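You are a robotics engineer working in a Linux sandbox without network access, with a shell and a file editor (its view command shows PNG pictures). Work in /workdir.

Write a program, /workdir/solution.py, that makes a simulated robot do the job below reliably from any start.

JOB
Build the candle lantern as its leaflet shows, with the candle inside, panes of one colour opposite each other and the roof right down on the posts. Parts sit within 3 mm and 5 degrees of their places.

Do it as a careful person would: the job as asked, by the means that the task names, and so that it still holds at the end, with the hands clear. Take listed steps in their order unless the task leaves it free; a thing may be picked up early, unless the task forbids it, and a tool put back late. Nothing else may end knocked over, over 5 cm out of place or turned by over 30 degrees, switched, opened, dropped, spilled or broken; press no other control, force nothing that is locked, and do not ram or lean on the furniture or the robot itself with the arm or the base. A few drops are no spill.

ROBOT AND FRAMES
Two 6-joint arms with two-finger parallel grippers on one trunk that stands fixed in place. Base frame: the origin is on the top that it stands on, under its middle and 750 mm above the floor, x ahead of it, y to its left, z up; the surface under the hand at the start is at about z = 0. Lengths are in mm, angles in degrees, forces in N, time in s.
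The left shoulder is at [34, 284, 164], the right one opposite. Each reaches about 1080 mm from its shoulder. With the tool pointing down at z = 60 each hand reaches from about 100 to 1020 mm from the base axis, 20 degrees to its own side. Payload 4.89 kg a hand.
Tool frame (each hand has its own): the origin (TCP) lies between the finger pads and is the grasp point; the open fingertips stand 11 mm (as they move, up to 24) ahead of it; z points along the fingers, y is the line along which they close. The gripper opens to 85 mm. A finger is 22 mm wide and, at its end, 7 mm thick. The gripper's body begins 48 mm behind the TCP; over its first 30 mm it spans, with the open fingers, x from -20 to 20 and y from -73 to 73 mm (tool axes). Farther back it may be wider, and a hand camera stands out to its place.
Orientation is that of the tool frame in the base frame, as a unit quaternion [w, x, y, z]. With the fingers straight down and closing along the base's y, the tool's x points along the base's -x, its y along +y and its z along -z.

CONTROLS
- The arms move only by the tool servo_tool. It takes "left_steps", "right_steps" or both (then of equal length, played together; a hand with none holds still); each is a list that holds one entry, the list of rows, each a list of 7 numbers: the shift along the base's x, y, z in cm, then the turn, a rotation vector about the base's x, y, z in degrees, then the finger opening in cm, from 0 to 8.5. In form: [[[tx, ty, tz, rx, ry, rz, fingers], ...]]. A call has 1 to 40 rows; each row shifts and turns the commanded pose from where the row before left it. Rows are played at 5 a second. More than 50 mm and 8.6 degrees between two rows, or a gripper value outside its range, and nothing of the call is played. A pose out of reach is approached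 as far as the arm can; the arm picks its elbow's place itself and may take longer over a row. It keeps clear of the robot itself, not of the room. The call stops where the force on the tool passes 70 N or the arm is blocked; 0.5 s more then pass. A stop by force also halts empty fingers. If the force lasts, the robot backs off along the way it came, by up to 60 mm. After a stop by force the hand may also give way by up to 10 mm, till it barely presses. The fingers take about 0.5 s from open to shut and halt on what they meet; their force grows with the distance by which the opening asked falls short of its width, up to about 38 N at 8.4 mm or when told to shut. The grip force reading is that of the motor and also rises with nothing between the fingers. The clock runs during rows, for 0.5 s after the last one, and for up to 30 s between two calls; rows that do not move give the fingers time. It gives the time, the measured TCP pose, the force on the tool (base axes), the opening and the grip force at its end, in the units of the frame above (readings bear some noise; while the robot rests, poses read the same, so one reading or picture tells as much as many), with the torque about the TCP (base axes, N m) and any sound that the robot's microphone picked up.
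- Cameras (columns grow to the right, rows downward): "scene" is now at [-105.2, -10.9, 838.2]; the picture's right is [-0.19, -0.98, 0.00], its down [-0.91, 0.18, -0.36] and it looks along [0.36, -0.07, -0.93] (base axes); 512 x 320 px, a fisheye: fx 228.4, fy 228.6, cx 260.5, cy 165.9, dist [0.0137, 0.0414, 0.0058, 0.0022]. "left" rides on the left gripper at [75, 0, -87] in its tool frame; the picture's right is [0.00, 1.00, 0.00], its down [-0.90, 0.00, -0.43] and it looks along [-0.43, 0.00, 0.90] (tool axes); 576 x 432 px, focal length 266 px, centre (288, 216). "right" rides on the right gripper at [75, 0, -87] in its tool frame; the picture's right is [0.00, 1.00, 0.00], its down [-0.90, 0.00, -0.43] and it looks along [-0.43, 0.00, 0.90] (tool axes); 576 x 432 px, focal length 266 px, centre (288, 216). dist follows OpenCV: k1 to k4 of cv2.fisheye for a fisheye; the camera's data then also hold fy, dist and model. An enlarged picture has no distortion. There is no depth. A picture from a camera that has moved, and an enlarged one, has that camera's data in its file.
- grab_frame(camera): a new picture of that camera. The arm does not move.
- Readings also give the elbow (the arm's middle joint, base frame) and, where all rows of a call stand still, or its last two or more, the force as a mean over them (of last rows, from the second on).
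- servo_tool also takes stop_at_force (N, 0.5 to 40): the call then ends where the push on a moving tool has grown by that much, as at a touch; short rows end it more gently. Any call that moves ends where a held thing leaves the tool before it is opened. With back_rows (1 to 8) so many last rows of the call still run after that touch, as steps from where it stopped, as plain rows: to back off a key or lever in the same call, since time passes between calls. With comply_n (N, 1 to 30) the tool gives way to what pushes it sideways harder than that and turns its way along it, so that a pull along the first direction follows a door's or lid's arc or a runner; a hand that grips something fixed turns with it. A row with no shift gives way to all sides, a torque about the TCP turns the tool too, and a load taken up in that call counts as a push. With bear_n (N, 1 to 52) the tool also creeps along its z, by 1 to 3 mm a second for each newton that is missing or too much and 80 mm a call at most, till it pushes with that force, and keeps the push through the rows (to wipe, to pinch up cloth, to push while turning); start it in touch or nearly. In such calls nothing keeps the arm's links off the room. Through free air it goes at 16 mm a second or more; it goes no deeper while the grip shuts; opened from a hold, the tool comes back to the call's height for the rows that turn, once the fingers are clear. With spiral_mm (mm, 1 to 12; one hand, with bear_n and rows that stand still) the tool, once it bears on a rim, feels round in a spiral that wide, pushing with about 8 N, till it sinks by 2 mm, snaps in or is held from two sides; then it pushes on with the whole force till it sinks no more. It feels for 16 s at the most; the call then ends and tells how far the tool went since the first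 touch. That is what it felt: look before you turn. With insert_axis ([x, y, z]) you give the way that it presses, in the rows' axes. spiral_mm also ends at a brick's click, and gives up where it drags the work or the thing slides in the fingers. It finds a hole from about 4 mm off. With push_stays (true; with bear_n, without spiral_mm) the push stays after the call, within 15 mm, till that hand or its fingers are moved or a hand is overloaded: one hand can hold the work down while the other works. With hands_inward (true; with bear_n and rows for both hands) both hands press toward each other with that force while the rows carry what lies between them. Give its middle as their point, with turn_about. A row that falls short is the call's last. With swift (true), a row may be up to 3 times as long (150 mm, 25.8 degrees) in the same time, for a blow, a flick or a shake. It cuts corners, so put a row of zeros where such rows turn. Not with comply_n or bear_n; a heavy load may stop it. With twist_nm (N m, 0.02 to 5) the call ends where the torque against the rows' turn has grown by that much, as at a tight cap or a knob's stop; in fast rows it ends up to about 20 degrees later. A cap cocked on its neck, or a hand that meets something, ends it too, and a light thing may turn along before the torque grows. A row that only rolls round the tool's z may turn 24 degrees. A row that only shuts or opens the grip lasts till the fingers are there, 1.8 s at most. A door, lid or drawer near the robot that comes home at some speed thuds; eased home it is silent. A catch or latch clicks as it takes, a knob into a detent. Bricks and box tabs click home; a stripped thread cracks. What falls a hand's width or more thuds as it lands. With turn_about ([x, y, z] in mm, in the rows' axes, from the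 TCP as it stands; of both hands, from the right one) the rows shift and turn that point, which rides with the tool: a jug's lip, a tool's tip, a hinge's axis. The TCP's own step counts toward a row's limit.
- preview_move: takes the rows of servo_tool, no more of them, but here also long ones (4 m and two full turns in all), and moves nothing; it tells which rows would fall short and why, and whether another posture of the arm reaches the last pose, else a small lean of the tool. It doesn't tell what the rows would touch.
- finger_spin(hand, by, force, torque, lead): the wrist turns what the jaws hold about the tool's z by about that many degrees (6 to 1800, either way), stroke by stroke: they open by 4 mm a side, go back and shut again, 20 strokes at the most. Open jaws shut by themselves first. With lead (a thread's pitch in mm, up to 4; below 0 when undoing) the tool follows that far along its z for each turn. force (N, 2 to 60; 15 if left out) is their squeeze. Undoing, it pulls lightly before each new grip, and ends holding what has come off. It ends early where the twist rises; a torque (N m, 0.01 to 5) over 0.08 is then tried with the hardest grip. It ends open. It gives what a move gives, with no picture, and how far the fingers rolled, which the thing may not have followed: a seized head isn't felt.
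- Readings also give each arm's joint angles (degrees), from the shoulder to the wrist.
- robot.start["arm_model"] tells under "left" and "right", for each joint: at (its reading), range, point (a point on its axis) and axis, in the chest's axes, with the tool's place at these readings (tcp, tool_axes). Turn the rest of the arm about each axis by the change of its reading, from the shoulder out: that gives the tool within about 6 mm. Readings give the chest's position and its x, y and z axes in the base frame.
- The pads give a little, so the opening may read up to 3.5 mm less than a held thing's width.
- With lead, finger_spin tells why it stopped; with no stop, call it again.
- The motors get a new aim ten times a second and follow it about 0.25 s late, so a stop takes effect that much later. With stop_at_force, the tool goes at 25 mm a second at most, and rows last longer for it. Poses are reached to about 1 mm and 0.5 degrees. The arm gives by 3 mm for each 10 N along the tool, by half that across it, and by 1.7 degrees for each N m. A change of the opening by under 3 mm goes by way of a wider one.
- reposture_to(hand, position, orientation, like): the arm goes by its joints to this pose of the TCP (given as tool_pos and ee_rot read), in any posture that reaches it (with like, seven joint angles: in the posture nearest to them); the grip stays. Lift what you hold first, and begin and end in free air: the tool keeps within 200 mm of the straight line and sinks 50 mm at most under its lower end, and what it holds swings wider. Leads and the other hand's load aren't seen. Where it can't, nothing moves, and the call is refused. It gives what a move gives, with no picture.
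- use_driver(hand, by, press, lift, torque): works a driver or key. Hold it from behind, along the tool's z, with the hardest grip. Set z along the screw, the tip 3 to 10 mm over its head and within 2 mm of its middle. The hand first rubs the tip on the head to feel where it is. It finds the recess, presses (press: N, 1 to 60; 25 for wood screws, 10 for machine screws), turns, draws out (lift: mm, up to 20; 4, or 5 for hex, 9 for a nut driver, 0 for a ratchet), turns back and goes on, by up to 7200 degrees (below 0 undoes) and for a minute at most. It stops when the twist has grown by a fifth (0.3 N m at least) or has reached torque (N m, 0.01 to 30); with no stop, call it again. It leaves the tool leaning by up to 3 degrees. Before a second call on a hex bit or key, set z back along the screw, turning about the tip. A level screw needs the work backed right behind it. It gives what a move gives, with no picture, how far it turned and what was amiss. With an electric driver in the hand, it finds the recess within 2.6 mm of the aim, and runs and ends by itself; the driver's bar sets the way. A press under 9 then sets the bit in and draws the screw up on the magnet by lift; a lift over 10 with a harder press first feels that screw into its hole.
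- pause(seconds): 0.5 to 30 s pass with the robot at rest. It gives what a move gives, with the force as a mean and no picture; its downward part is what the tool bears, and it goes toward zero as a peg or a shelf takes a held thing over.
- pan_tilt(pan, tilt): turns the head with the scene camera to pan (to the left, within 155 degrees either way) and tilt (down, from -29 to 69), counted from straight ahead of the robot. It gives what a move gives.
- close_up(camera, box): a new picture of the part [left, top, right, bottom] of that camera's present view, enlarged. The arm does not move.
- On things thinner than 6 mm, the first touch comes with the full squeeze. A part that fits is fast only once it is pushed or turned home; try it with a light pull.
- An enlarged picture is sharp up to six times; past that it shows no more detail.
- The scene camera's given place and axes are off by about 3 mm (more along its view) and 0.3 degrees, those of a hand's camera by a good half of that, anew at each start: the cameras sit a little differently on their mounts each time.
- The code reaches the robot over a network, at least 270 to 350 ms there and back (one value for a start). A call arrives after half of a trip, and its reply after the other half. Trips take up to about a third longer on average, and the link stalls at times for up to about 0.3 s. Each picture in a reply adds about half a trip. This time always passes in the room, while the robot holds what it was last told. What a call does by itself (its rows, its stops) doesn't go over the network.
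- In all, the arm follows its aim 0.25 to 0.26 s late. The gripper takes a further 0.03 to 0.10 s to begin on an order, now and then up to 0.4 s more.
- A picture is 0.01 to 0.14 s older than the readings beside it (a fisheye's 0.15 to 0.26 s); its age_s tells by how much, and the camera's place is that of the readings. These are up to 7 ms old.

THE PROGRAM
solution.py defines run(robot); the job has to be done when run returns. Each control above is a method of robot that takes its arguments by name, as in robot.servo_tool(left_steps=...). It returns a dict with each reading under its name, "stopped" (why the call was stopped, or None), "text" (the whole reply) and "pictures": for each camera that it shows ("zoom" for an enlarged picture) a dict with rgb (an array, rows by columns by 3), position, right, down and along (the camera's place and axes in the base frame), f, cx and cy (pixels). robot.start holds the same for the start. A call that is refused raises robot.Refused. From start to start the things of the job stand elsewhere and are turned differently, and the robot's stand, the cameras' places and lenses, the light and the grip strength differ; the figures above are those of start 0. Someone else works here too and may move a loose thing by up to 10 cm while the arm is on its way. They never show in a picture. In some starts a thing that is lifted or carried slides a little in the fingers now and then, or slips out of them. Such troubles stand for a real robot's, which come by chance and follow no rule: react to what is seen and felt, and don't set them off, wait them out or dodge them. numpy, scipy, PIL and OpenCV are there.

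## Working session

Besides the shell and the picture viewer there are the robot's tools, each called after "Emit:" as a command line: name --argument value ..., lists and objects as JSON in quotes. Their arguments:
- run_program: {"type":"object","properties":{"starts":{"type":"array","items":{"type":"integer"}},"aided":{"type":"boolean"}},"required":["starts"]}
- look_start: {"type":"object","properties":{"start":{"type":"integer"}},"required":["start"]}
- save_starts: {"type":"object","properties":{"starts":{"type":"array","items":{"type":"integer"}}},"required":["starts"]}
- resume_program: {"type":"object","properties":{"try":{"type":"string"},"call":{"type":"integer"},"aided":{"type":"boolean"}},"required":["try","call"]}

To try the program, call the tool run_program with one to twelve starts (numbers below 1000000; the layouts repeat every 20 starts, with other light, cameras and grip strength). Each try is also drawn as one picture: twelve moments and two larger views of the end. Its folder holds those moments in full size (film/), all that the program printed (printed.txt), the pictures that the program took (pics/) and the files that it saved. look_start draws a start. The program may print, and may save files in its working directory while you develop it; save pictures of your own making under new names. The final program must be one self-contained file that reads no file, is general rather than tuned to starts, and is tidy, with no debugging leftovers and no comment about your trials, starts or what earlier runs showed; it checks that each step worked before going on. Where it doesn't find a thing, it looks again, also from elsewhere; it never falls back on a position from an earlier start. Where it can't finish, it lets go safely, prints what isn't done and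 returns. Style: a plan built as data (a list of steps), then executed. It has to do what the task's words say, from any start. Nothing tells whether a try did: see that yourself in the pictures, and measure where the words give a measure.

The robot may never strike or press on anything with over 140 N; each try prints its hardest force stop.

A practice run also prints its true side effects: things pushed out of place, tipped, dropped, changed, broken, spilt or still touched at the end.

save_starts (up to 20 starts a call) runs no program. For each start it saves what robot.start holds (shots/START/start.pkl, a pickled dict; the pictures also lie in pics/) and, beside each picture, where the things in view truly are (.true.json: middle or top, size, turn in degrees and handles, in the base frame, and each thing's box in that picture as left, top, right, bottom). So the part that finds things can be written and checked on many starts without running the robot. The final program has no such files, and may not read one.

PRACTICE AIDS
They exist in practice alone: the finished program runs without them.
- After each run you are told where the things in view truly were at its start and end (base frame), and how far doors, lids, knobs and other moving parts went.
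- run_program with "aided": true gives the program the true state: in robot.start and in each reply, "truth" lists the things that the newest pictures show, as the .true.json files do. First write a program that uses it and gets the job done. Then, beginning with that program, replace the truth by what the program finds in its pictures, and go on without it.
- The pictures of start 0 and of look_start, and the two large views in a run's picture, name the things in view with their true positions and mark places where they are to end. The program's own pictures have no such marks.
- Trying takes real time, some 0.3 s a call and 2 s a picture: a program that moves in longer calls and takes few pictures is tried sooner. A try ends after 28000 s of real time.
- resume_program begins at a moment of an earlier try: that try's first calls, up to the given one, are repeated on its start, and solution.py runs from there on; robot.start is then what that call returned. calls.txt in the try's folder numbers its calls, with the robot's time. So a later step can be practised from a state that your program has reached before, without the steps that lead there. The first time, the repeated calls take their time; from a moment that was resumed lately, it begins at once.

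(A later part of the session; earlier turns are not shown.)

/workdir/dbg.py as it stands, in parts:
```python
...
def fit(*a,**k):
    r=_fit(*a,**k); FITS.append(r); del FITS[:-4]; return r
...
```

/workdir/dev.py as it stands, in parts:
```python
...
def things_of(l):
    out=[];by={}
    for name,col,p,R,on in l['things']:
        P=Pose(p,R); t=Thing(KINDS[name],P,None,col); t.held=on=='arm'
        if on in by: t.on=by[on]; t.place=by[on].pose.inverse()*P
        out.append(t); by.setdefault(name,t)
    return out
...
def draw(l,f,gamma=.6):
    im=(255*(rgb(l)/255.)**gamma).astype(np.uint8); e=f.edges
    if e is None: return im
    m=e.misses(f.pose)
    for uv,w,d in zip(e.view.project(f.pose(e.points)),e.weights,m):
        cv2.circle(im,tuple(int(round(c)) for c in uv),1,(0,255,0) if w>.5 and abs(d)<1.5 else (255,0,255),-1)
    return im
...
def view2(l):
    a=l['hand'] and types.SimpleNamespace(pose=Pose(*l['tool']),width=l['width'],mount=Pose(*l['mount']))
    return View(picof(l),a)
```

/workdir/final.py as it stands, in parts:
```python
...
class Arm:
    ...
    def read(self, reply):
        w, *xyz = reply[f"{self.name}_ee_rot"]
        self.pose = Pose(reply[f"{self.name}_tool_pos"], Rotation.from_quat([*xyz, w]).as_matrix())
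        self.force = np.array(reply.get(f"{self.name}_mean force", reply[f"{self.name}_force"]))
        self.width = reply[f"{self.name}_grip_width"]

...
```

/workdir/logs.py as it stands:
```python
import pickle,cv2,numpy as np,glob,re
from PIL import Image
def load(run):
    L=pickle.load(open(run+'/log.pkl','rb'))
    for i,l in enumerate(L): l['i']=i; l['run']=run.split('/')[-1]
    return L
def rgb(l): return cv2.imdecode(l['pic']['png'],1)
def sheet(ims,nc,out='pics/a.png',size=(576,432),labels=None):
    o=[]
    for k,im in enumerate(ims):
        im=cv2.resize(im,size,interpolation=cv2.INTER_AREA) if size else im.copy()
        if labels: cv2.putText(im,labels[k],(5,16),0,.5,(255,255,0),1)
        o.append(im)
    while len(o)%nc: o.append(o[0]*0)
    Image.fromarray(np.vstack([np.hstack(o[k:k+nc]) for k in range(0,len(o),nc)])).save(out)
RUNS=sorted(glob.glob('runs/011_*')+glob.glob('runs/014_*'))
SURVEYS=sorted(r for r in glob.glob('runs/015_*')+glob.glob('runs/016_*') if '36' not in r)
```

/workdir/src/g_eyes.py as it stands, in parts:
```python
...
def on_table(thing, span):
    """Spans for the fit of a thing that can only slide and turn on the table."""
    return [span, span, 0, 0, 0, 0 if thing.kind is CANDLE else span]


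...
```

```bash
cd /workdir; head -8 runs/019_start111/notes.txt | cut -c1-250; head -3 runs/019_start106/notes.txt | cut -c1-250; grep -h "JAM\|STOPPED" runs/019*/notes.txt | head -20;  grep -h "slide" runs/019*/notes.txt | grep -v "used 0.0" | cut -c1-130; cat > t23.py <<'E'
exec(open('dev.py').read())
L=load('runs/019_start111'); ims=[];lab=[]
for l in [l for l in L if l['tag']=='cal'][:4]:
    T=things_of(l); v=view2(l); f=fit(v,T,T[0],on_table(T[0],8)); ims.append(draw(l,f)); lab.append(f"{l['i']} {f.support:.2f}")
for r,i in (('118',0),('118',1),('118',2),('106',1)):
    l=load('runs/019_start'+r)[i]; ims.append(rgb(l)); lab.append(f'{r} {i}')
sheet(ims,4,size=(480,360),labels=lab)
E
python3 t23.py
```

```text
[2 t=10] survey [-592.  736.] [('base', [216.0, -97.0], 40), ('lock', [328.0, 111.0], -3), ('rack', [301.0, -260.0], -89), ('ndle', [120.0, -226.0], -15), ('roof', [167.0, 163.0], -16)] ['a', 'b', 'b', 'a']
[6 t=40] PRINT candle into the round recess: the base is not where it was
[9 t=52] survey [-592.  736.] [('base', [216.0, -97.0], 40), ('lock', [328.0, 111.0], -3), ('rack', [301.0, -260.0], -89), ('ndle', [120.0, -226.0], -24), ('roof', [167.0, 163.0], -16)] ['a', 'b', 'b', 'a']
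[13 t=76] PRINT candle into the round recess: the base is not where it was
[16 t=88] survey [-592.  736.] [('base', [216.0, -97.0], 40), ('lock', [328.0, 111.0], -3), ('rack', [301.0, -260.0], -89), ('ndle', [117.0, -224.0], -21), ('roof', [167.0, 163.0], -16)] ['a', 'b', 'b', 'a']
[20 t=112] PRINT candle into the round recess: the base is not where it was
[23 t=124] survey [-592.  736.] [('base', [216.0, -97.0], 40), ('lock', [328.0, 111.0], -3), ('rack', [301.0, -260.0], -89), ('ndle', [120.0, -226.0], -24), ('roof', [167.0, 163.0], -16)] ['a', 'b', 'b', 'a']
[27 t=148] PRINT candle into the round recess: the base is not where it was
[11 t=38] PRINT candle into the round recess: cannot find the candle
[14 t=51] survey [-540.  736.] [('base', [313.0, 25.0], -13), ('lock', [372.0, 236.0], 31), ('rack', [407.0, -236.0], 84), ('ndle', [253.0, -95.0], -3), ('roof', [151.0, 73.0], 16)] ['a', 'b', 'b', 'a']
[18 t=74] cal left [ 0.3 -3.8 -4. ] [1.0, 1.0, 1.0, 1.0] [-0.   0.4  0. ] yaw 0.3 tilt 0
[27 t=236]  JAM post [ 0.9 -0.2 19.7] [0.8 1.  0.8]
[28 t=251]  JAM post [ 0.3 -0.2 21.6] [-0.3 -0.9  1.4]
[29 t=268]  JAM post [-0.6  1.  19.1] [0.7 0.2 0.9]
[51 t=365]  slide post lean 0 true [-0.1  0.2  3.4] tilt 0 fit [-0.   2.7] 0.9 used 2.7 w 18.2
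[14 t=99]  slide candle lean 0 true [-0.   0.4 20.5] tilt 0 fit [ 0.  17.1] 0.5 used 17.1 w 39.7
[50 t=461]  slide pane lean 0 true [ 0.5 -0.2 17.2] tilt 1 fit [ 0.  18.1] 0.5 used 18.1 w 3.1
[62 t=580]  slide pane lean 0 true [-0.2  0.4 23.2] tilt 0 fit [ 0.  19.6] 0.5 used 19.6 w 2.8
[63 t=586]  slide pane lean 0 true [ 0.2 -0.1  3.1] tilt 0 fit [-0.   3.3] 0.5 used 3.3 w 2.8
[14 t=105]  slide candle lean 8 true [ 0.  -0.2  5. ] tilt 1 fit [-0.   4.4] 0.6 used 4.4 w 40.0
[28 t=243]  slide post lean 0 true [0.2 0.2 2.5] tilt 0 fit [ 2.1 -0. ] 1.0 used 2.1 w 18.0
[29 t=258]  slide post lean 0 true [-1.3  0.  -0.1] tilt 0 fit [-2.5  0. ] 0.8 used 2.5 w 18.0
[65 t=630]  slide pane lean 0 true [0.1 0.  2.3] tilt 0 fit [-0.   2.8] 1.0 used 2.8 w 2.7
```

View /workdir/pics/a.png

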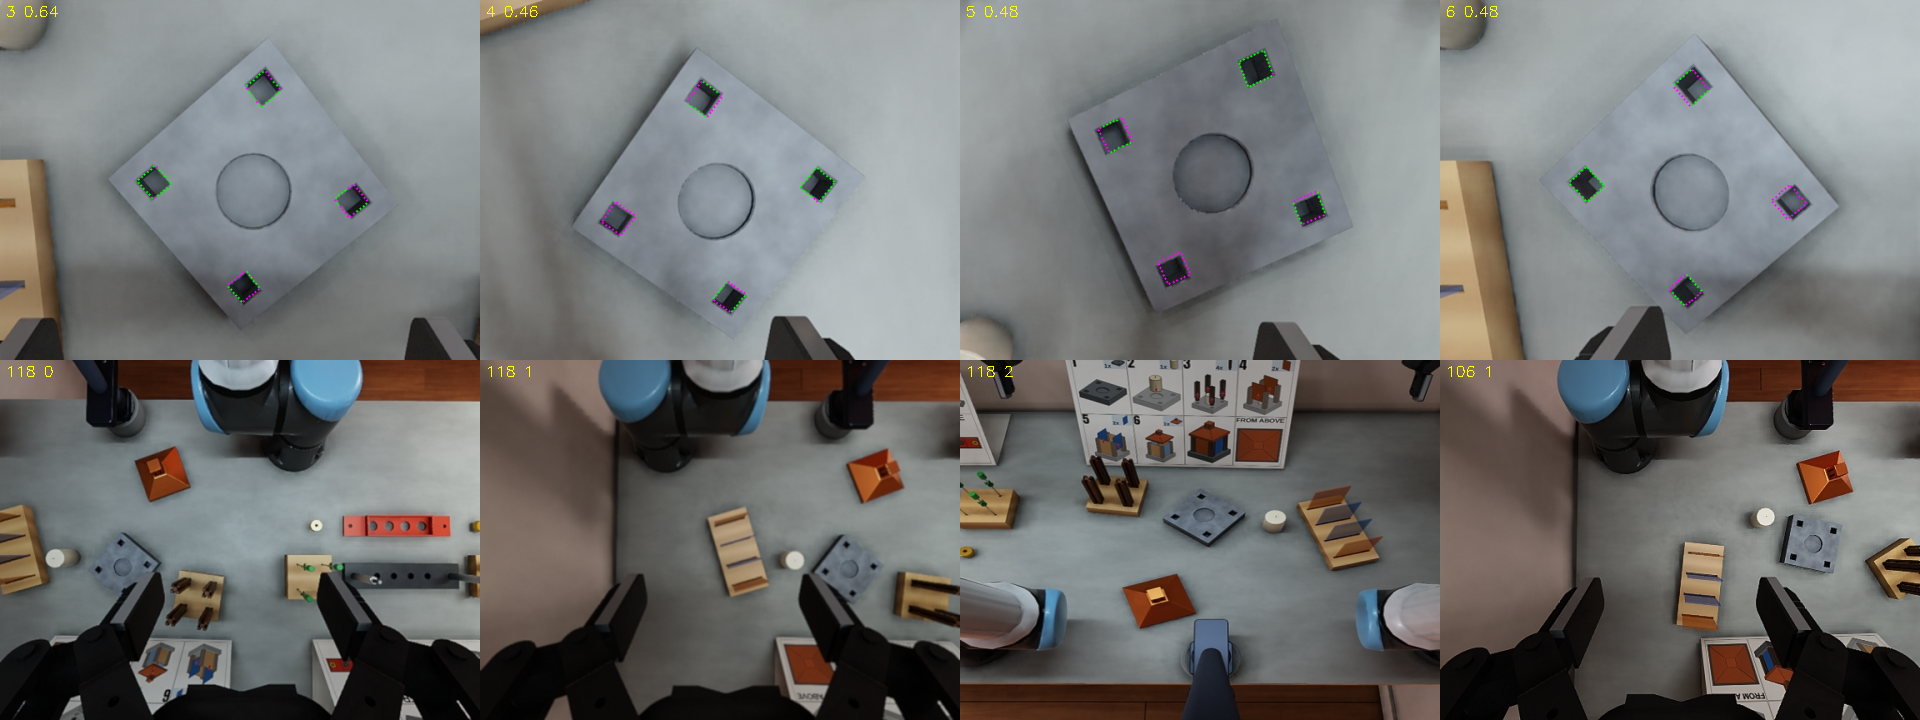

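```bash
cd /workdir; ls; wc -l src/*.py; cat mk.sh; cat src/a_geom.py src/b_kit.py
```

```text
aided.py
aided2.py
an.py
dbg.py
dev.py
ed.py
exp1.py
exp2.py
explore_lib.py
final.py
layouts.txt
lm.py
logs.py
mk.sh
mont.py
mounts.pkl
pics
runs
shots
solution.py
src
start0
survey_dev.py
t1.py
t10.py
t11.py
t12.py
t13.py
t14.py
t15.py
t16.py
t17.py
t18.py
t19.py
t2.py
t20.py
t21.py
t22.py
t23.py
t3.py
t4.py
t5.py
t6.py
t7.py
t8.py
t9.py
transfer_dev.py
   94 src/a_geom.py
  115 src/b_kit.py
  187 src/c_edges.py
  133 src/d_arm.py
  194 src/e_room.py
  120 src/f_chart.py
  138 src/g_eyes.py
  211 src/h_work.py
   29 src/i_plan.py
 1221 total
#!/bin/bash
cd /workdir; cat src/*.py > final.py
if [ "$1" = final ]; then cp final.py solution.py; else cat final.py dbg.py $1 > solution.py; fi
python3 -c "exec(open('solution.py').read())" && wc final.py
import heapq
import itertools
from dataclasses import dataclass, field

import cv2
import numpy as np
from scipy.optimize import least_squares
from scipy.spatial import ConvexHull
from scipy.spatial.transform import Rotation

# ---------------------------------------------------------------- frames (mm, degrees)

X, Y, Z = np.eye(3)
DOWN = np.diag([-1.0, 1.0, -1.0])


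class Trouble(Exception):
    """A step did not go as it should; it may be tried again."""


def turn(vector):
    """Rotation matrix of a rotation vector."""
    return cv2.Rodrigues(np.radians(np.array(vector, float)))[0]


def turn_vector(matrix):
    return Rotation.from_matrix(matrix).as_rotvec(degrees=True)


def wrap(angle, period=360.0):
    return (angle + period / 2) % period - period / 2


def length(vector):
    return np.linalg.norm(vector, axis=-1)


def unit(vector):
    return vector / np.maximum(length(vector), 1e-9)[..., None]


class Pose:
    """A place p and axes R (as columns)."""

    def __init__(self, p=(0, 0, 0), R=np.eye(3)):
        self.p, self.R = np.array(p, float), np.array(R, float)

    def __call__(self, points):
        return np.asarray(points, float) @ self.R.T + self.p

    def __mul__(self, other):
        return Pose(self(other.p), self.R @ other.R)

    def inverse(self):
        back = np.linalg.inv(self.R)
        return Pose(-back @ self.p, back)

    def shifted(self, by):
        return Pose(self.p + by, self.R)

    def at_height(self, z):
        return Pose([self.p[0], self.p[1], z], self.R)

    def nudged(self, step):
        """The pose after a shift and a turn (six numbers) in its own axes."""
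        return self * Pose(step[:3], turn(step[3:]))

    @property
    def yaw(self):
        return np.degrees(np.arctan2(self.R[1, 0] - self.R[0, 1], self.R[0, 0] + self.R[1, 1]))

    @property
    def tilt(self):
        return np.degrees(np.arccos(np.clip(self.R[2, 2], -1, 1)))


def upright(x, y, z=0.0, yaw=0.0):
    return Pose([x, y, z], turn(Z * yaw))


def angle_between(a, b):
    return np.degrees(np.arccos(np.clip(((a.R * b.R).sum() - 1) / 2, -1, 1)))


def hand_pose(p, yaw, lean=0.0, roll=0.0):
    """Fingers down, turned by yaw, then leaning about the closing line (camera up if positive)."""
    return Pose(p, turn(Z * yaw) @ turn(Y * lean) @ turn(X * roll) @ DOWN)


def hand_angles(pose):
    """Yaw, lean and roll."""
    R = pose.R @ DOWN
    return np.degrees([np.arctan2(R[1, 0], R[0, 0]), np.arcsin(np.clip(-R[2, 0], -1, 1)), np.arctan2(R[2, 1], R[2, 2])])

# ---------------------------------------------------------------- the kit

QUARTERS = [upright(0, 0, 0, yaw) for yaw in (0, 90, 180, 270)]
BLOCK_SOCKETS = [quarter * upright(30, 30, 9) for quarter in QUARTERS]
RACK_SLOTS = [upright(0, y, 8) for y in (-72, -24, 24, 72)]
RECESS = upright(0, 0, 23)
BASE_SOCKETS = [quarter * upright(40, 40, 9) for quarter in QUARTERS]
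GROOVES = [quarter * upright(0, 40, 28) for quarter in QUARTERS]
POST_TOPS = upright(0, 0, 120)


def rectangle(long, wide, z, at=(0, 0)):
    return [(at[0] + i * long / 2, at[1] + j * wide / 2, z) for i, j in ((1, 1), (-1, 1), (-1, -1), (1, -1))]


def circle(diameter, z):
    return [(diameter / 2 * np.cos(a), diameter / 2 * np.sin(a), z) for a in np.radians(range(0, 360, 15))]


class Solid:
    """A convex piece of one stuff, given by rings of corners."""

    def __init__(self, stuff, *rings):
        self.stuff, self.corners = stuff, np.vstack(rings).astype(float)
        self.planes = np.unique(ConvexHull(self.corners).equations.round(4), axis=0)


def box(stuff, long, wide, low, high, at=(0, 0)):
    return Solid(stuff, rectangle(long, wide, low, at), rectangle(long, wide, high, at))


@dataclass(eq=False)
class Kind:
    """A sort of thing. Its origin is the middle of its foot."""
    name: str
    size: tuple
    symmetry: int               # it looks the same after a turn by this angle
    solids: list = ()
    signs: dict = None          # for each tint, points of it that show the tint ("no ..." for those that don't)
    grip_height: float = 0      # of the grasp point above the foot
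    width: float = 0            # between the fingers
    opening: float = 0          # of the fingers round it
    depth: float = 0            # how far it travels inside its seat
    rises: tuple = (0,)         # by how much higher it may be gripped

    def balls(self):
        """Rows of x, y, z and radius, in its own axes, that about fill it."""
        size = np.array(self.size, float)
        radius = max(10, size.min() / 2)
        lines = [np.linspace(-half, half, 1 + int(np.ceil(half / radius)))
                 for half in np.maximum(size / 2 - radius * 0.7, 0)]
        return np.array([[x, y, z + size[2] / 2, radius] for x, y, z in itertools.product(*lines)])


def border(long, wide, z):
    """Points along the sides of a rectangle."""
    return [(i * long / 2, j * wide / 2, z) for k in (-0.7, 0, 0.7) for i, j in ((k, 1), (k, -1), (1, k), (-1, k))]


BASE = Kind("base", (116, 116, 28), 90,
            [box("slate", 116, 116, 0, 27.4)] + [box("hole", 13.8, 13.8, 27.4, 27.5, seat.p) for seat in BASE_SOCKETS],
            {"slate": border(104, 104, 28), "no slate": border(140, 140, 28), "spot": rectangle(80, 80, 28)})
BLOCK = Kind("post block", (104, 104, 28), 90,
             [box("wood", 104, 104, 0, 27.6)] + [box("hole", 13.8, 13.8, 27.6, 27.7, seat.p) for seat in BLOCK_SOCKETS],
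             {"wood": border(92, 92, 28), "no wood": border(128, 128, 28)})
RACK = Kind("pane rack", (92, 192, 26), 180,
            [box("wood", 92, 192, 0, 25.7)] + [box("hole", 72, 4.4, 25.7, 25.8, seat.p) for seat in RACK_SLOTS],
            {"wood": border(80, 180, 28) + border(80, 90, 28), "no wood": border(116, 216, 28)})
CANDLE = Kind("candle", (40, 40, 55), 30, [Solid("wax", circle(40, 0), circle(40, 54.5))],
              {"wax": circle(28, 55)[::3], "no wax": circle(60, 55)[::3]},
              grip_height=38, width=40, opening=62, depth=5)
POST = Kind("post", (18, 18, 119), 90,
            [box("dark", 12.5, 12.5, 0, 19), box("dark", 8, 8, 19, 119)]
            + [Solid("dark", *(rectangle(side, side, z, quarter([5.5, 5.5, 0])) for side, z in
                               ((7, 19), (7, 115), (4, 119)))) for quarter in QUARTERS],
            {"dark": [(0, 0, 46), (0, 0, 101)]}, grip_height=100, width=18, opening=36, depth=19)
PANE = Kind("pane", (70, 3, 96), 180, [box("glass", 70, 3, 0, 96)], {},
            grip_height=84, width=3, opening=20, depth=100, rises=(0, 15))
ROOF = Kind("roof", (107, 107, 64), 90,
            [Solid("copper", rectangle(106.5, 106.5, 0), rectangle(106.5, 106.5, 11), rectangle(30, 30, 40)),
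             box("copper", 26, 26, 40, 64)],
            {"copper": border(90, 90, 14) + rectangle(50, 50, 28), "no copper": border(128, 128, 14)},
            grip_height=65, width=26, opening=50, depth=8)


@dataclass(eq=False)
class Thing:
    kind: Kind
    place: Pose = None          # in the axes of what carries it; None until it is found
    on: object = None           # another thing or an arm; None for the table
    colour: str = ""

    @property
    def found(self):
        return self.place is not None and getattr(self.on, "found", True)

    @property
    def pose(self):
        return self.on.pose * self.place if self.on else self.place

    @property
    def middle(self):
        return self.pose(Z * self.kind.size[2] / 2)

    @property
    def corners(self):
        long, wide, high = self.kind.size
        return self.pose(rectangle(long, wide, 0) + rectangle(long, wide, high))

    def distance(self, points):
        """From the box round the thing."""
        beyond = np.abs((points - self.middle) @ self.pose.R) - np.array(self.kind.size) / 2
        return length(np.maximum(beyond, 0)) + np.minimum(beyond.max(-1), 0)
```

```bash
cd /workdir; cat src/c_edges.py src/d_arm.py
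```

```text
# ---------------------------------------------------------------- measuring by outlines

CAMERA_MOUNT = Pose([75, 0, -88], turn(-25.47 * Y) @ turn(90 * Z))
MOUNT_DOUBT = np.array([2, 2, 2, 0.25, 0.25, 0.25])
WIDE_OPEN = 85.0
BRIGHT, WARM, RED = np.array([[1 / 3, 1 / 3, 1 / 3], [1, 0, -1], [1, -1, 0]])
# For each stuff: the mix of log colours that steps up by 1 or more at its outline, except against these.
CUES = {"dark": (-BRIGHT / 0.25, ("hole", "hand")),
        "hole": (-BRIGHT / 0.2, ("dark", "hand")),
        "wood": (WARM / 0.25, ("dark", "hole", "amber", "copper")),
        "copper": ((WARM + RED) / 0.6, ("amber",)),
        "wax": ((WARM + BRIGHT) / 0.25, ("wood", "amber", "copper")),
        "amber": (WARM / 0.2, ("copper",)),
        "blue": (-WARM / 0.2, ())}


def fingertip(opening):
    return 24 - 13 * (opening / WIDE_OPEN) ** 2


def gripper(opening):
    """The gripper's shape, in the tool's axes."""
    half, tip = opening / 2, fingertip(opening)
    finger = [(22, half, half + 7.5, tip), (23, half, half + 19, tip - 38)]
    links = [(39, half + 1, half + 16, tip - 44), (40, 6, 20, -82), (26, half + 18, half + 37, tip - 52),
             (26, 40, 62, -90)]
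    solids = [Solid("hand", *(rectangle(wide, outer - inner, z, (0, side * (inner + outer) / 2))
                              for wide, inner, outer, z in rings)) for side in (1, -1) for rings in (finger, links)]
    return Kind("gripper", (40, 146, 100), 180, solids + [box("hand", 75, 80, -140, -78)])


class View:
    """A picture and the camera that took it."""

    def __init__(self, picture, arm=None):
        self.logs = np.log(picture["rgb"].astype(np.float32) + 15)
        self.size = np.array(self.logs.shape[1::-1])
        self.f, self.centre = picture["f"], np.array([picture["cx"], picture["cy"]]) - 0.5
        self.camera = Pose(picture["position"], np.transpose([picture[axis] for axis in ("right", "down", "along")]))
        self.hand, self.slopes = [], {}
        if arm:
            self.tool, self.camera = arm.pose, arm.pose * arm.mount
            self.hand = [Thing(gripper(arm.width), arm.pose)]

    def project(self, points, camera=None):
        local = (camera or self.camera).inverse()(points)
        return local[..., :2] / np.maximum(local[..., 2:], 1) * self.f + self.centre

    def shows(self, pixels, margin=4):
        return ((pixels > margin) & (pixels < self.size - 1 - margin)).all(-1)

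    def cast(self, pixels, things):
        """The distance and the stuff of what is seen at each pixel."""
        rays = unit(np.column_stack([(pixels - self.centre) / self.f, np.ones(len(pixels))])) @ self.camera.R.T
        distances, stuffs = [np.full(len(pixels), 1e4)], ["table"]
        for thing in things + self.hand:
            pose = thing.pose
            eye, local = pose.inverse()(self.camera.p), rays @ pose.R
            for solid in thing.kind.solids:
                facing = solid.planes[:, :3] @ local.T + 1e-12
                reach = -(solid.planes[:, :3] @ eye + solid.planes[:, 3])[:, None] / facing
                enter, leave = np.where(facing < 0, reach, 0).max(0), np.where(facing > 0, reach, 1e4).min(0)
                distances.append(np.where(enter < leave, enter, np.inf))
                stuffs.append(thing.colour or solid.stuff)
        return np.min(distances, 0), np.array(stuffs)[np.argmin(distances, 0)]

    def steps(self, edges, pixels, blur):
        """The step in each edge point's cue, into its solid, at these pixels (trial, point, 2)."""
        found = np.zeros(pixels.shape[:2])
        for stuff in set(edges.stuffs):
            if (stuff, blur) not in self.slopes:
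                cue = cv2.GaussianBlur(self.logs @ CUES[stuff][0].astype(np.float32), (0, 0), blur)
                slopes = [cv2.Scharr(cue, -1, *order) for order in ((1, 0), (0, 1))]
                self.slopes[stuff, blur] = np.dstack(slopes) * np.float32(np.hypot(blur, 1.2) * 2.5 / 32)
            own = edges.stuffs == stuff
            slope = cv2.remap(self.slopes[stuff, blur], pixels[:, own].astype(np.float32), None, cv2.INTER_CUBIC)
            found[:, own] = -(slope * edges.normals[own]).sum(-1)
        return found


class Edges:
    """Points of a thing's outline, and of what stands on it, that a view should show."""

    def __init__(self, view, things, subject, ends=False):
        """With ends: only the outline's upper and lower end in the picture, and each counts as much."""
        points, normals, stuffs = [np.zeros((0, 3))], [np.zeros((0, 2))], []
        for thing in [subject] + [thing for thing in things if thing.on is subject and thing.kind is POST]:
            for solid in thing.kind.solids:
                stuff, corners = thing.colour or solid.stuff, thing.pose(solid.corners)
                if stuff not in CUES or view.camera.inverse()(corners)[:, 2].min() < 20:
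                    continue
                pixels = view.project(corners)
                hull = cv2.convexHull(pixels.astype(np.float32), returnPoints=False)[:, 0]
                for a, b in zip(hull, np.roll(hull, -1)):
                    along = pixels[b] - pixels[a]
                    count = int(min(length(along), 400) / (3 if ends else 5) + 0.75)
                    points.append(corners[a] + np.outer((np.arange(count) + 0.5) / max(count, 1), corners[b] - corners[a]))
                    normals.append(np.tile(unit(along)[::-1] * [1, -1], (count, 1)))
                    stuffs += [stuff] * count
        points, normals, stuffs = np.vstack(points), np.vstack(normals), np.array(stuffs, str)
        pixels = view.project(points)
        (_, distance), (inside, outside) = (np.split(part, 2) for part in
                                            view.cast(np.vstack([pixels - normals, pixels + 3 * normals]), things))
        keep = view.shows(pixels) & (inside == stuffs) & (outside != stuffs)
        keep &= distance > length(points - view.camera.p) - 10
        for stuff, (_, rivals) in CUES.items():
            keep &= (stuffs != stuff) | ~np.isin(outside, rivals)
        if ends:
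            keep &= np.abs(normals[:, 1]) > 0.7
        self.view, self.normals, self.stuffs = view, normals[keep], stuffs[keep]
        group = (self.normals[:, 1] > 0).astype(int) * ends
        self.shares = 1 / np.bincount(group, minlength=1)[group] / max(len(set(group)), 1)
        self.points = subject.pose.inverse()(points[keep])
        play = np.where(self.stuffs == "dark", 0.9, 0.4)        # the posts stand loosely in their sockets
        self.slack = np.maximum(1, play * view.f / length(points[keep] - view.camera.p))

    def match(self, pose, reach=3.0):
        """Finds the picture's edge next to each point, and how clear it is."""
        offsets = np.arange(-reach, reach + 0.01, 0.2)
        pixels = self.view.project(pose(self.points)) + np.outer(offsets, self.slack)[..., None] * self.normals
        steps = self.view.steps(self, pixels, 1.0)
        self.found = pixels[steps.argmax(0), np.arange(len(self.points))]
        self.weights = np.clip(steps.max(0), 0, 1) * (np.abs(offsets[steps.argmax(0)]) < reach - 0.1)

    def misses(self, pose, camera=None):
        return ((self.view.project(pose(self.points), camera) - self.found) * self.normals).sum(1) / self.slack


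@dataclass
class Fit:
    pose: Pose
    support: float = 0          # the share of the outline that is where it should be
    edges: Edges = None


def fit(view, things, subject, spans, pivot=None, ends=False):
    """Lays a thing's outline on a view, by shifts and turns of up to spans in the pivot's axes."""
    kept, start = subject.place, subject.pose
    pivot = pivot or start
    axes = np.diag(np.array(spans, float))[np.nonzero(spans)]

    def pose_at(shares):
        return pivot.nudged(shares @ axes) * pivot.inverse() * start

    shares, scales, stride = np.zeros(len(axes)), np.ones(len(axes)), np.inf
    while True:
        subject.place = kept * start.inverse() * pose_at(shares)
        edges = Edges(view, things, subject, ends)
        subject.place = kept
        if len(edges.points) < (2 if ends else 12):
            return Fit(start)
        if stride <= 1.5:
            break
        pixels = view.project(pose_at(shares)(edges.points))
        drifts = np.array([view.project(pose_at(shares + axis)(edges.points)) - pixels for axis in np.diag(scales)])
        reaches = np.maximum(length(drifts).max(1), 1)
        stride = max(1, (np.prod(2 * reaches) * max(len(pixels), 30) / 150000) ** (1 / len(axes)))
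        counts = np.ceil(reaches / stride).astype(int)
        grid = np.array(list(itertools.product(*(np.linspace(-1, 1, 2 * count + 1) for count in counts))))
        steps = view.steps(edges, pixels + np.tensordot(grid, drifts, 1), max(1, round(0.5 * stride)))
        trials = shares + grid * scales
        scores = np.tanh(np.maximum(steps, -0.5) / 2.5) @ edges.shares - 0.08 * (trials ** 2).sum(1)
        shares = np.clip(trials[scores.argmax()], -2, 2)
        scales *= np.minimum(1.3 / counts, 0.7)
    worth = np.sqrt(edges.shares * min(len(edges.shares), 4 if ends else 100))
    for reach in (3.0, 2.0):
        edges.match(pose_at(shares), reach)
        shares = least_squares(lambda x: np.append(edges.misses(pose_at(x)) * edges.weights * worth, x), shares,
                               bounds=(-2.5, 2.5), loss="soft_l1", f_scale=0.7, xtol=1e-3).x
    pose = pose_at(shares)
    return Fit(pose, ((edges.weights > 0.5) & (np.abs(edges.misses(pose)) < 1.5)) @ edges.shares, edges)


def adjust_mount(mount, fits):
    """The camera's place on the tool, and the pose of a thing, from fits of it in several views."""
    def pose_at(x):
        return fits[0].pose.nudged([x[6], x[7], 0, 0, 0, x[8]])

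    def misses(x):
        return np.concatenate([x[:6] / MOUNT_DOUBT * 2] + [
            edges.misses(pose_at(x), edges.view.tool * mount.nudged(x[:6])) * edges.weights
            for edges in (one.edges for one in fits)])

    x = least_squares(misses, least_squares(misses, np.zeros(9)).x, loss="soft_l1", f_scale=0.7).x
    return mount.nudged(x[:6]), pose_at(x)



# ---------------------------------------------------------------- the arms

UPPER_ARM, FOREARM, WRIST_OFFSET, WRIST_LINK, HAND_LENGTH = 425, 392, 134, 100, 242
# Balls along each link (count, radius): column, shoulder, upper arm, elbow, forearm, three wrist links.
LINKS = [(3, 66), (3, 60), (8, 50), (4, 60), (10, 42), (4, 42), (4, 42), (5, 42)]
LINK_OF_BALL = np.repeat(np.arange(len(LINKS)), [count for count, _ in LINKS])
SHOULDER, UPPER, FORE, WRIST, HAND = 1, 2, 4, 6, 8


def hand_balls(opening):
    """Rows of x, y, z and radius in the tool's axes: fingers, body and camera."""
    half, tip = opening / 2, fingertip(opening)
    finger = [(x, half + 4 + k, tip - 5 - 14 * k, 5 + k) for k in range(3) for x in (-6, 6)]
    finger += [(0, half + 18, tip - 48, 13), (0, half / 2 + 40, -55, 15), (0, 48, -76, 19), (0, 18, -72, 24)]
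    mirrored = [(x, -y, z, radius) for x, y, z, radius in finger]
    return np.array(finger + mirrored + [(80, 0, -98, 30), (48, 0, -108, 24)], float)


class Arm:
    """One arm: its readings, where its links are for a pose of the tool, and its moves."""

    def __init__(self, robot, name):
        self.robot, self.name = robot, name
        self.side = 1 if name == "left" else -1
        self.foot = np.add(robot.start["chest position"], robot.start["arm_model"][name]["point"][0])
        self.read(robot.start)
        self.aim, self.opening = self.pose, WIDE_OPEN
        self.mount, self.calibrated = CAMERA_MOUNT, False

    def read(self, reply):
        w, *xyz = reply[f"{self.name}_ee_rot"]
        self.pose = Pose(reply[f"{self.name}_tool_pos"], Rotation.from_quat([*xyz, w]).as_matrix())
        self.force = np.array(reply.get(f"{self.name}_mean force", reply[f"{self.name}_force"]))
        self.width = reply[f"{self.name}_grip_width"]

    def bearing(self, wrist):
        """Heading (radians) and reach of the arm with its wrist at this offset from the foot."""
        reach = np.sqrt(np.maximum(wrist[..., 0] ** 2 + wrist[..., 1] ** 2 - WRIST_OFFSET ** 2, 1))
        return np.arctan2(wrist[..., 1], wrist[..., 0]) + self.side * np.arctan2(WRIST_OFFSET, reach), reach

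    def balls(self, poses, carried):
        """Centres (pose, ball, 3), radii and links of balls that cover the arm, and which poses it can take."""
        p, R = np.array([pose.p for pose in poses]), np.array([pose.R for pose in poses])
        along = R[:, :, 2]
        wrist = p - HAND_LENGTH * along - self.foot
        heading, reach = self.bearing(wrist)
        ahead = np.stack([np.cos(heading), np.sin(heading), 0 * heading], -1)
        inward = -self.side * np.cross(Z, ahead)
        link = unit(np.cross(along, np.cross(Z, ahead)))
        end = wrist - WRIST_LINK * link - WRIST_OFFSET * inward
        span = length(end)
        pitch = np.arctan2(end[:, 2], (end * ahead).sum(-1)) + np.arccos(
            np.clip((UPPER_ARM ** 2 + span ** 2 - FOREARM ** 2) / (2 * UPPER_ARM * span), -1, 1))
        elbow = UPPER_ARM * (np.cos(pitch)[:, None] * ahead + np.sin(pitch)[:, None] * Z)
        possible = ((reach > 50) & (span > 130) & (span < 800) & (np.abs(heading) < 2.8)
                    & ((R[:, :, 0] * link).sum(-1) < 0.96) & (np.abs((along * inward).sum(-1)) < 0.9))
        ends = [(0 * end - 100 * Z, 0 * end + 15 * Z), (60 * inward, 150 * inward),
                (138 * inward + elbow * 0.14, 138 * inward + elbow), (elbow + 147 * inward, elbow + 15 * inward),
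                (elbow + 7 * inward, end + 7 * inward), (end + 7 * inward, end + WRIST_OFFSET * inward),
                (wrist - 115 * link, wrist + 10 * link), (wrist - 15 * along, wrist + 135 * along)]
        links = [self.foot + np.linspace(a, b, count, axis=1) for (a, b), (count, _) in zip(ends, LINKS)]
        centres = np.concatenate(links + [p[:, None] + carried[:, :3] @ R.transpose(0, 2, 1)], 1)
        radii = np.append([LINKS[k][1] for k in LINK_OF_BALL], carried[:, 3])
        return centres, radii, np.append(LINK_OF_BALL, [HAND] * len(carried)), possible

    def stance(self, pose):
        """Heading, reach, height, and the hand's yaw (from the heading), lean and roll."""
        heading, reach = self.bearing(pose(-HAND_LENGTH * Z) - self.foot)
        yaw, lean, roll = hand_angles(pose)
        return np.array([np.degrees(heading), reach, pose.p[2], wrap(yaw - np.degrees(heading)), lean, roll])

    def pose_in(self, stance):
        heading, reach, height, yaw, lean, roll = stance
        wrist = upright(*self.foot, heading)([reach, -self.side * WRIST_OFFSET, 0])
        pose = hand_pose(wrist, heading + yaw, lean, roll)
        return Pose(pose(HAND_LENGTH * Z), pose.R).at_height(height)

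    def path(self, start, way, step=40.0, swing=7.5):
        """Poses through the way: straight over short stretches, else swinging round the foot."""
        poses = []
        for goal in way:
            first, last = self.stance(start), self.stance(goal)
            straight = length((goal.p - start.p)[:2]) < 80

            def between(share):
                pose = self.pose_in(first + share * (last - first))
                return Pose(start.p + share * (goal.p - start.p), pose.R) if straight else pose

            samples = [between(share) for share in np.linspace(0, 1, 7)]
            need = max(max(length(b.p - a.p) / step, angle_between(a, b) / swing)
                       for a, b in zip(samples, samples[1:]))
            count = max(1, int(np.ceil(6 * need)))
            poses += [between(k / count) for k in range(1, count)] + [goal]
            start = goal
        return poses

    def rows(self, poses):
        return [[float(value) for value in (*(b.p - a.p) / 10, *turn_vector(b.R @ a.R.T), self.opening / 10)]
                for a, b in zip([self.aim] + poses, poses)]

    def move(self, *way, step=40.0, rest=0, touch=None):
        """Goes the way. With touch (N) it tells whether it got through; any other stop is trouble."""
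        poses = self.path(self.aim, way, step)
        poses += [poses[-1] if poses else self.aim] * rest
        options = {"stop_at_force": touch} if touch else {}
        for first in range(0, len(poses), 40):
            stretch = poses[first:first + 40]
            reply = self.robot.servo_tool(**{f"{self.name}_steps": [self.rows(stretch)]}, **options)
            self.read(reply)
            if touch and "as much as was asked" in (reply["stopped"] or ""):
                played = self.path(self.aim, stretch, 0.5)
                self.aim = min(played, key=lambda pose: length(pose.p - self.pose.p))
                return False
            self.aim = stretch[-1]
            if reply["stopped"] or length(self.pose.p - self.aim.p) > 15:
                self.aim = self.pose
                raise Trouble(f"the {self.name} arm stopped short: {reply['stopped'] or 'out of reach'}")
        return True

    def settle(self, goal, step=40.0):
        """Goes to the goal and makes up for what the readings still lack."""
        self.move(goal, step=step, rest=3)
        for _ in range(2):
            if (length((self.pose([0 * Z, 90 * Z]) - goal([0 * Z, 90 * Z])) / [0.6, 0.6, 1.2]) < 1).all():
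                break
            self.aim = self.pose
            self.move(goal, rest=2)

    def set_fingers(self, opening):
        self.opening = opening
        self.move(rest=3)
```

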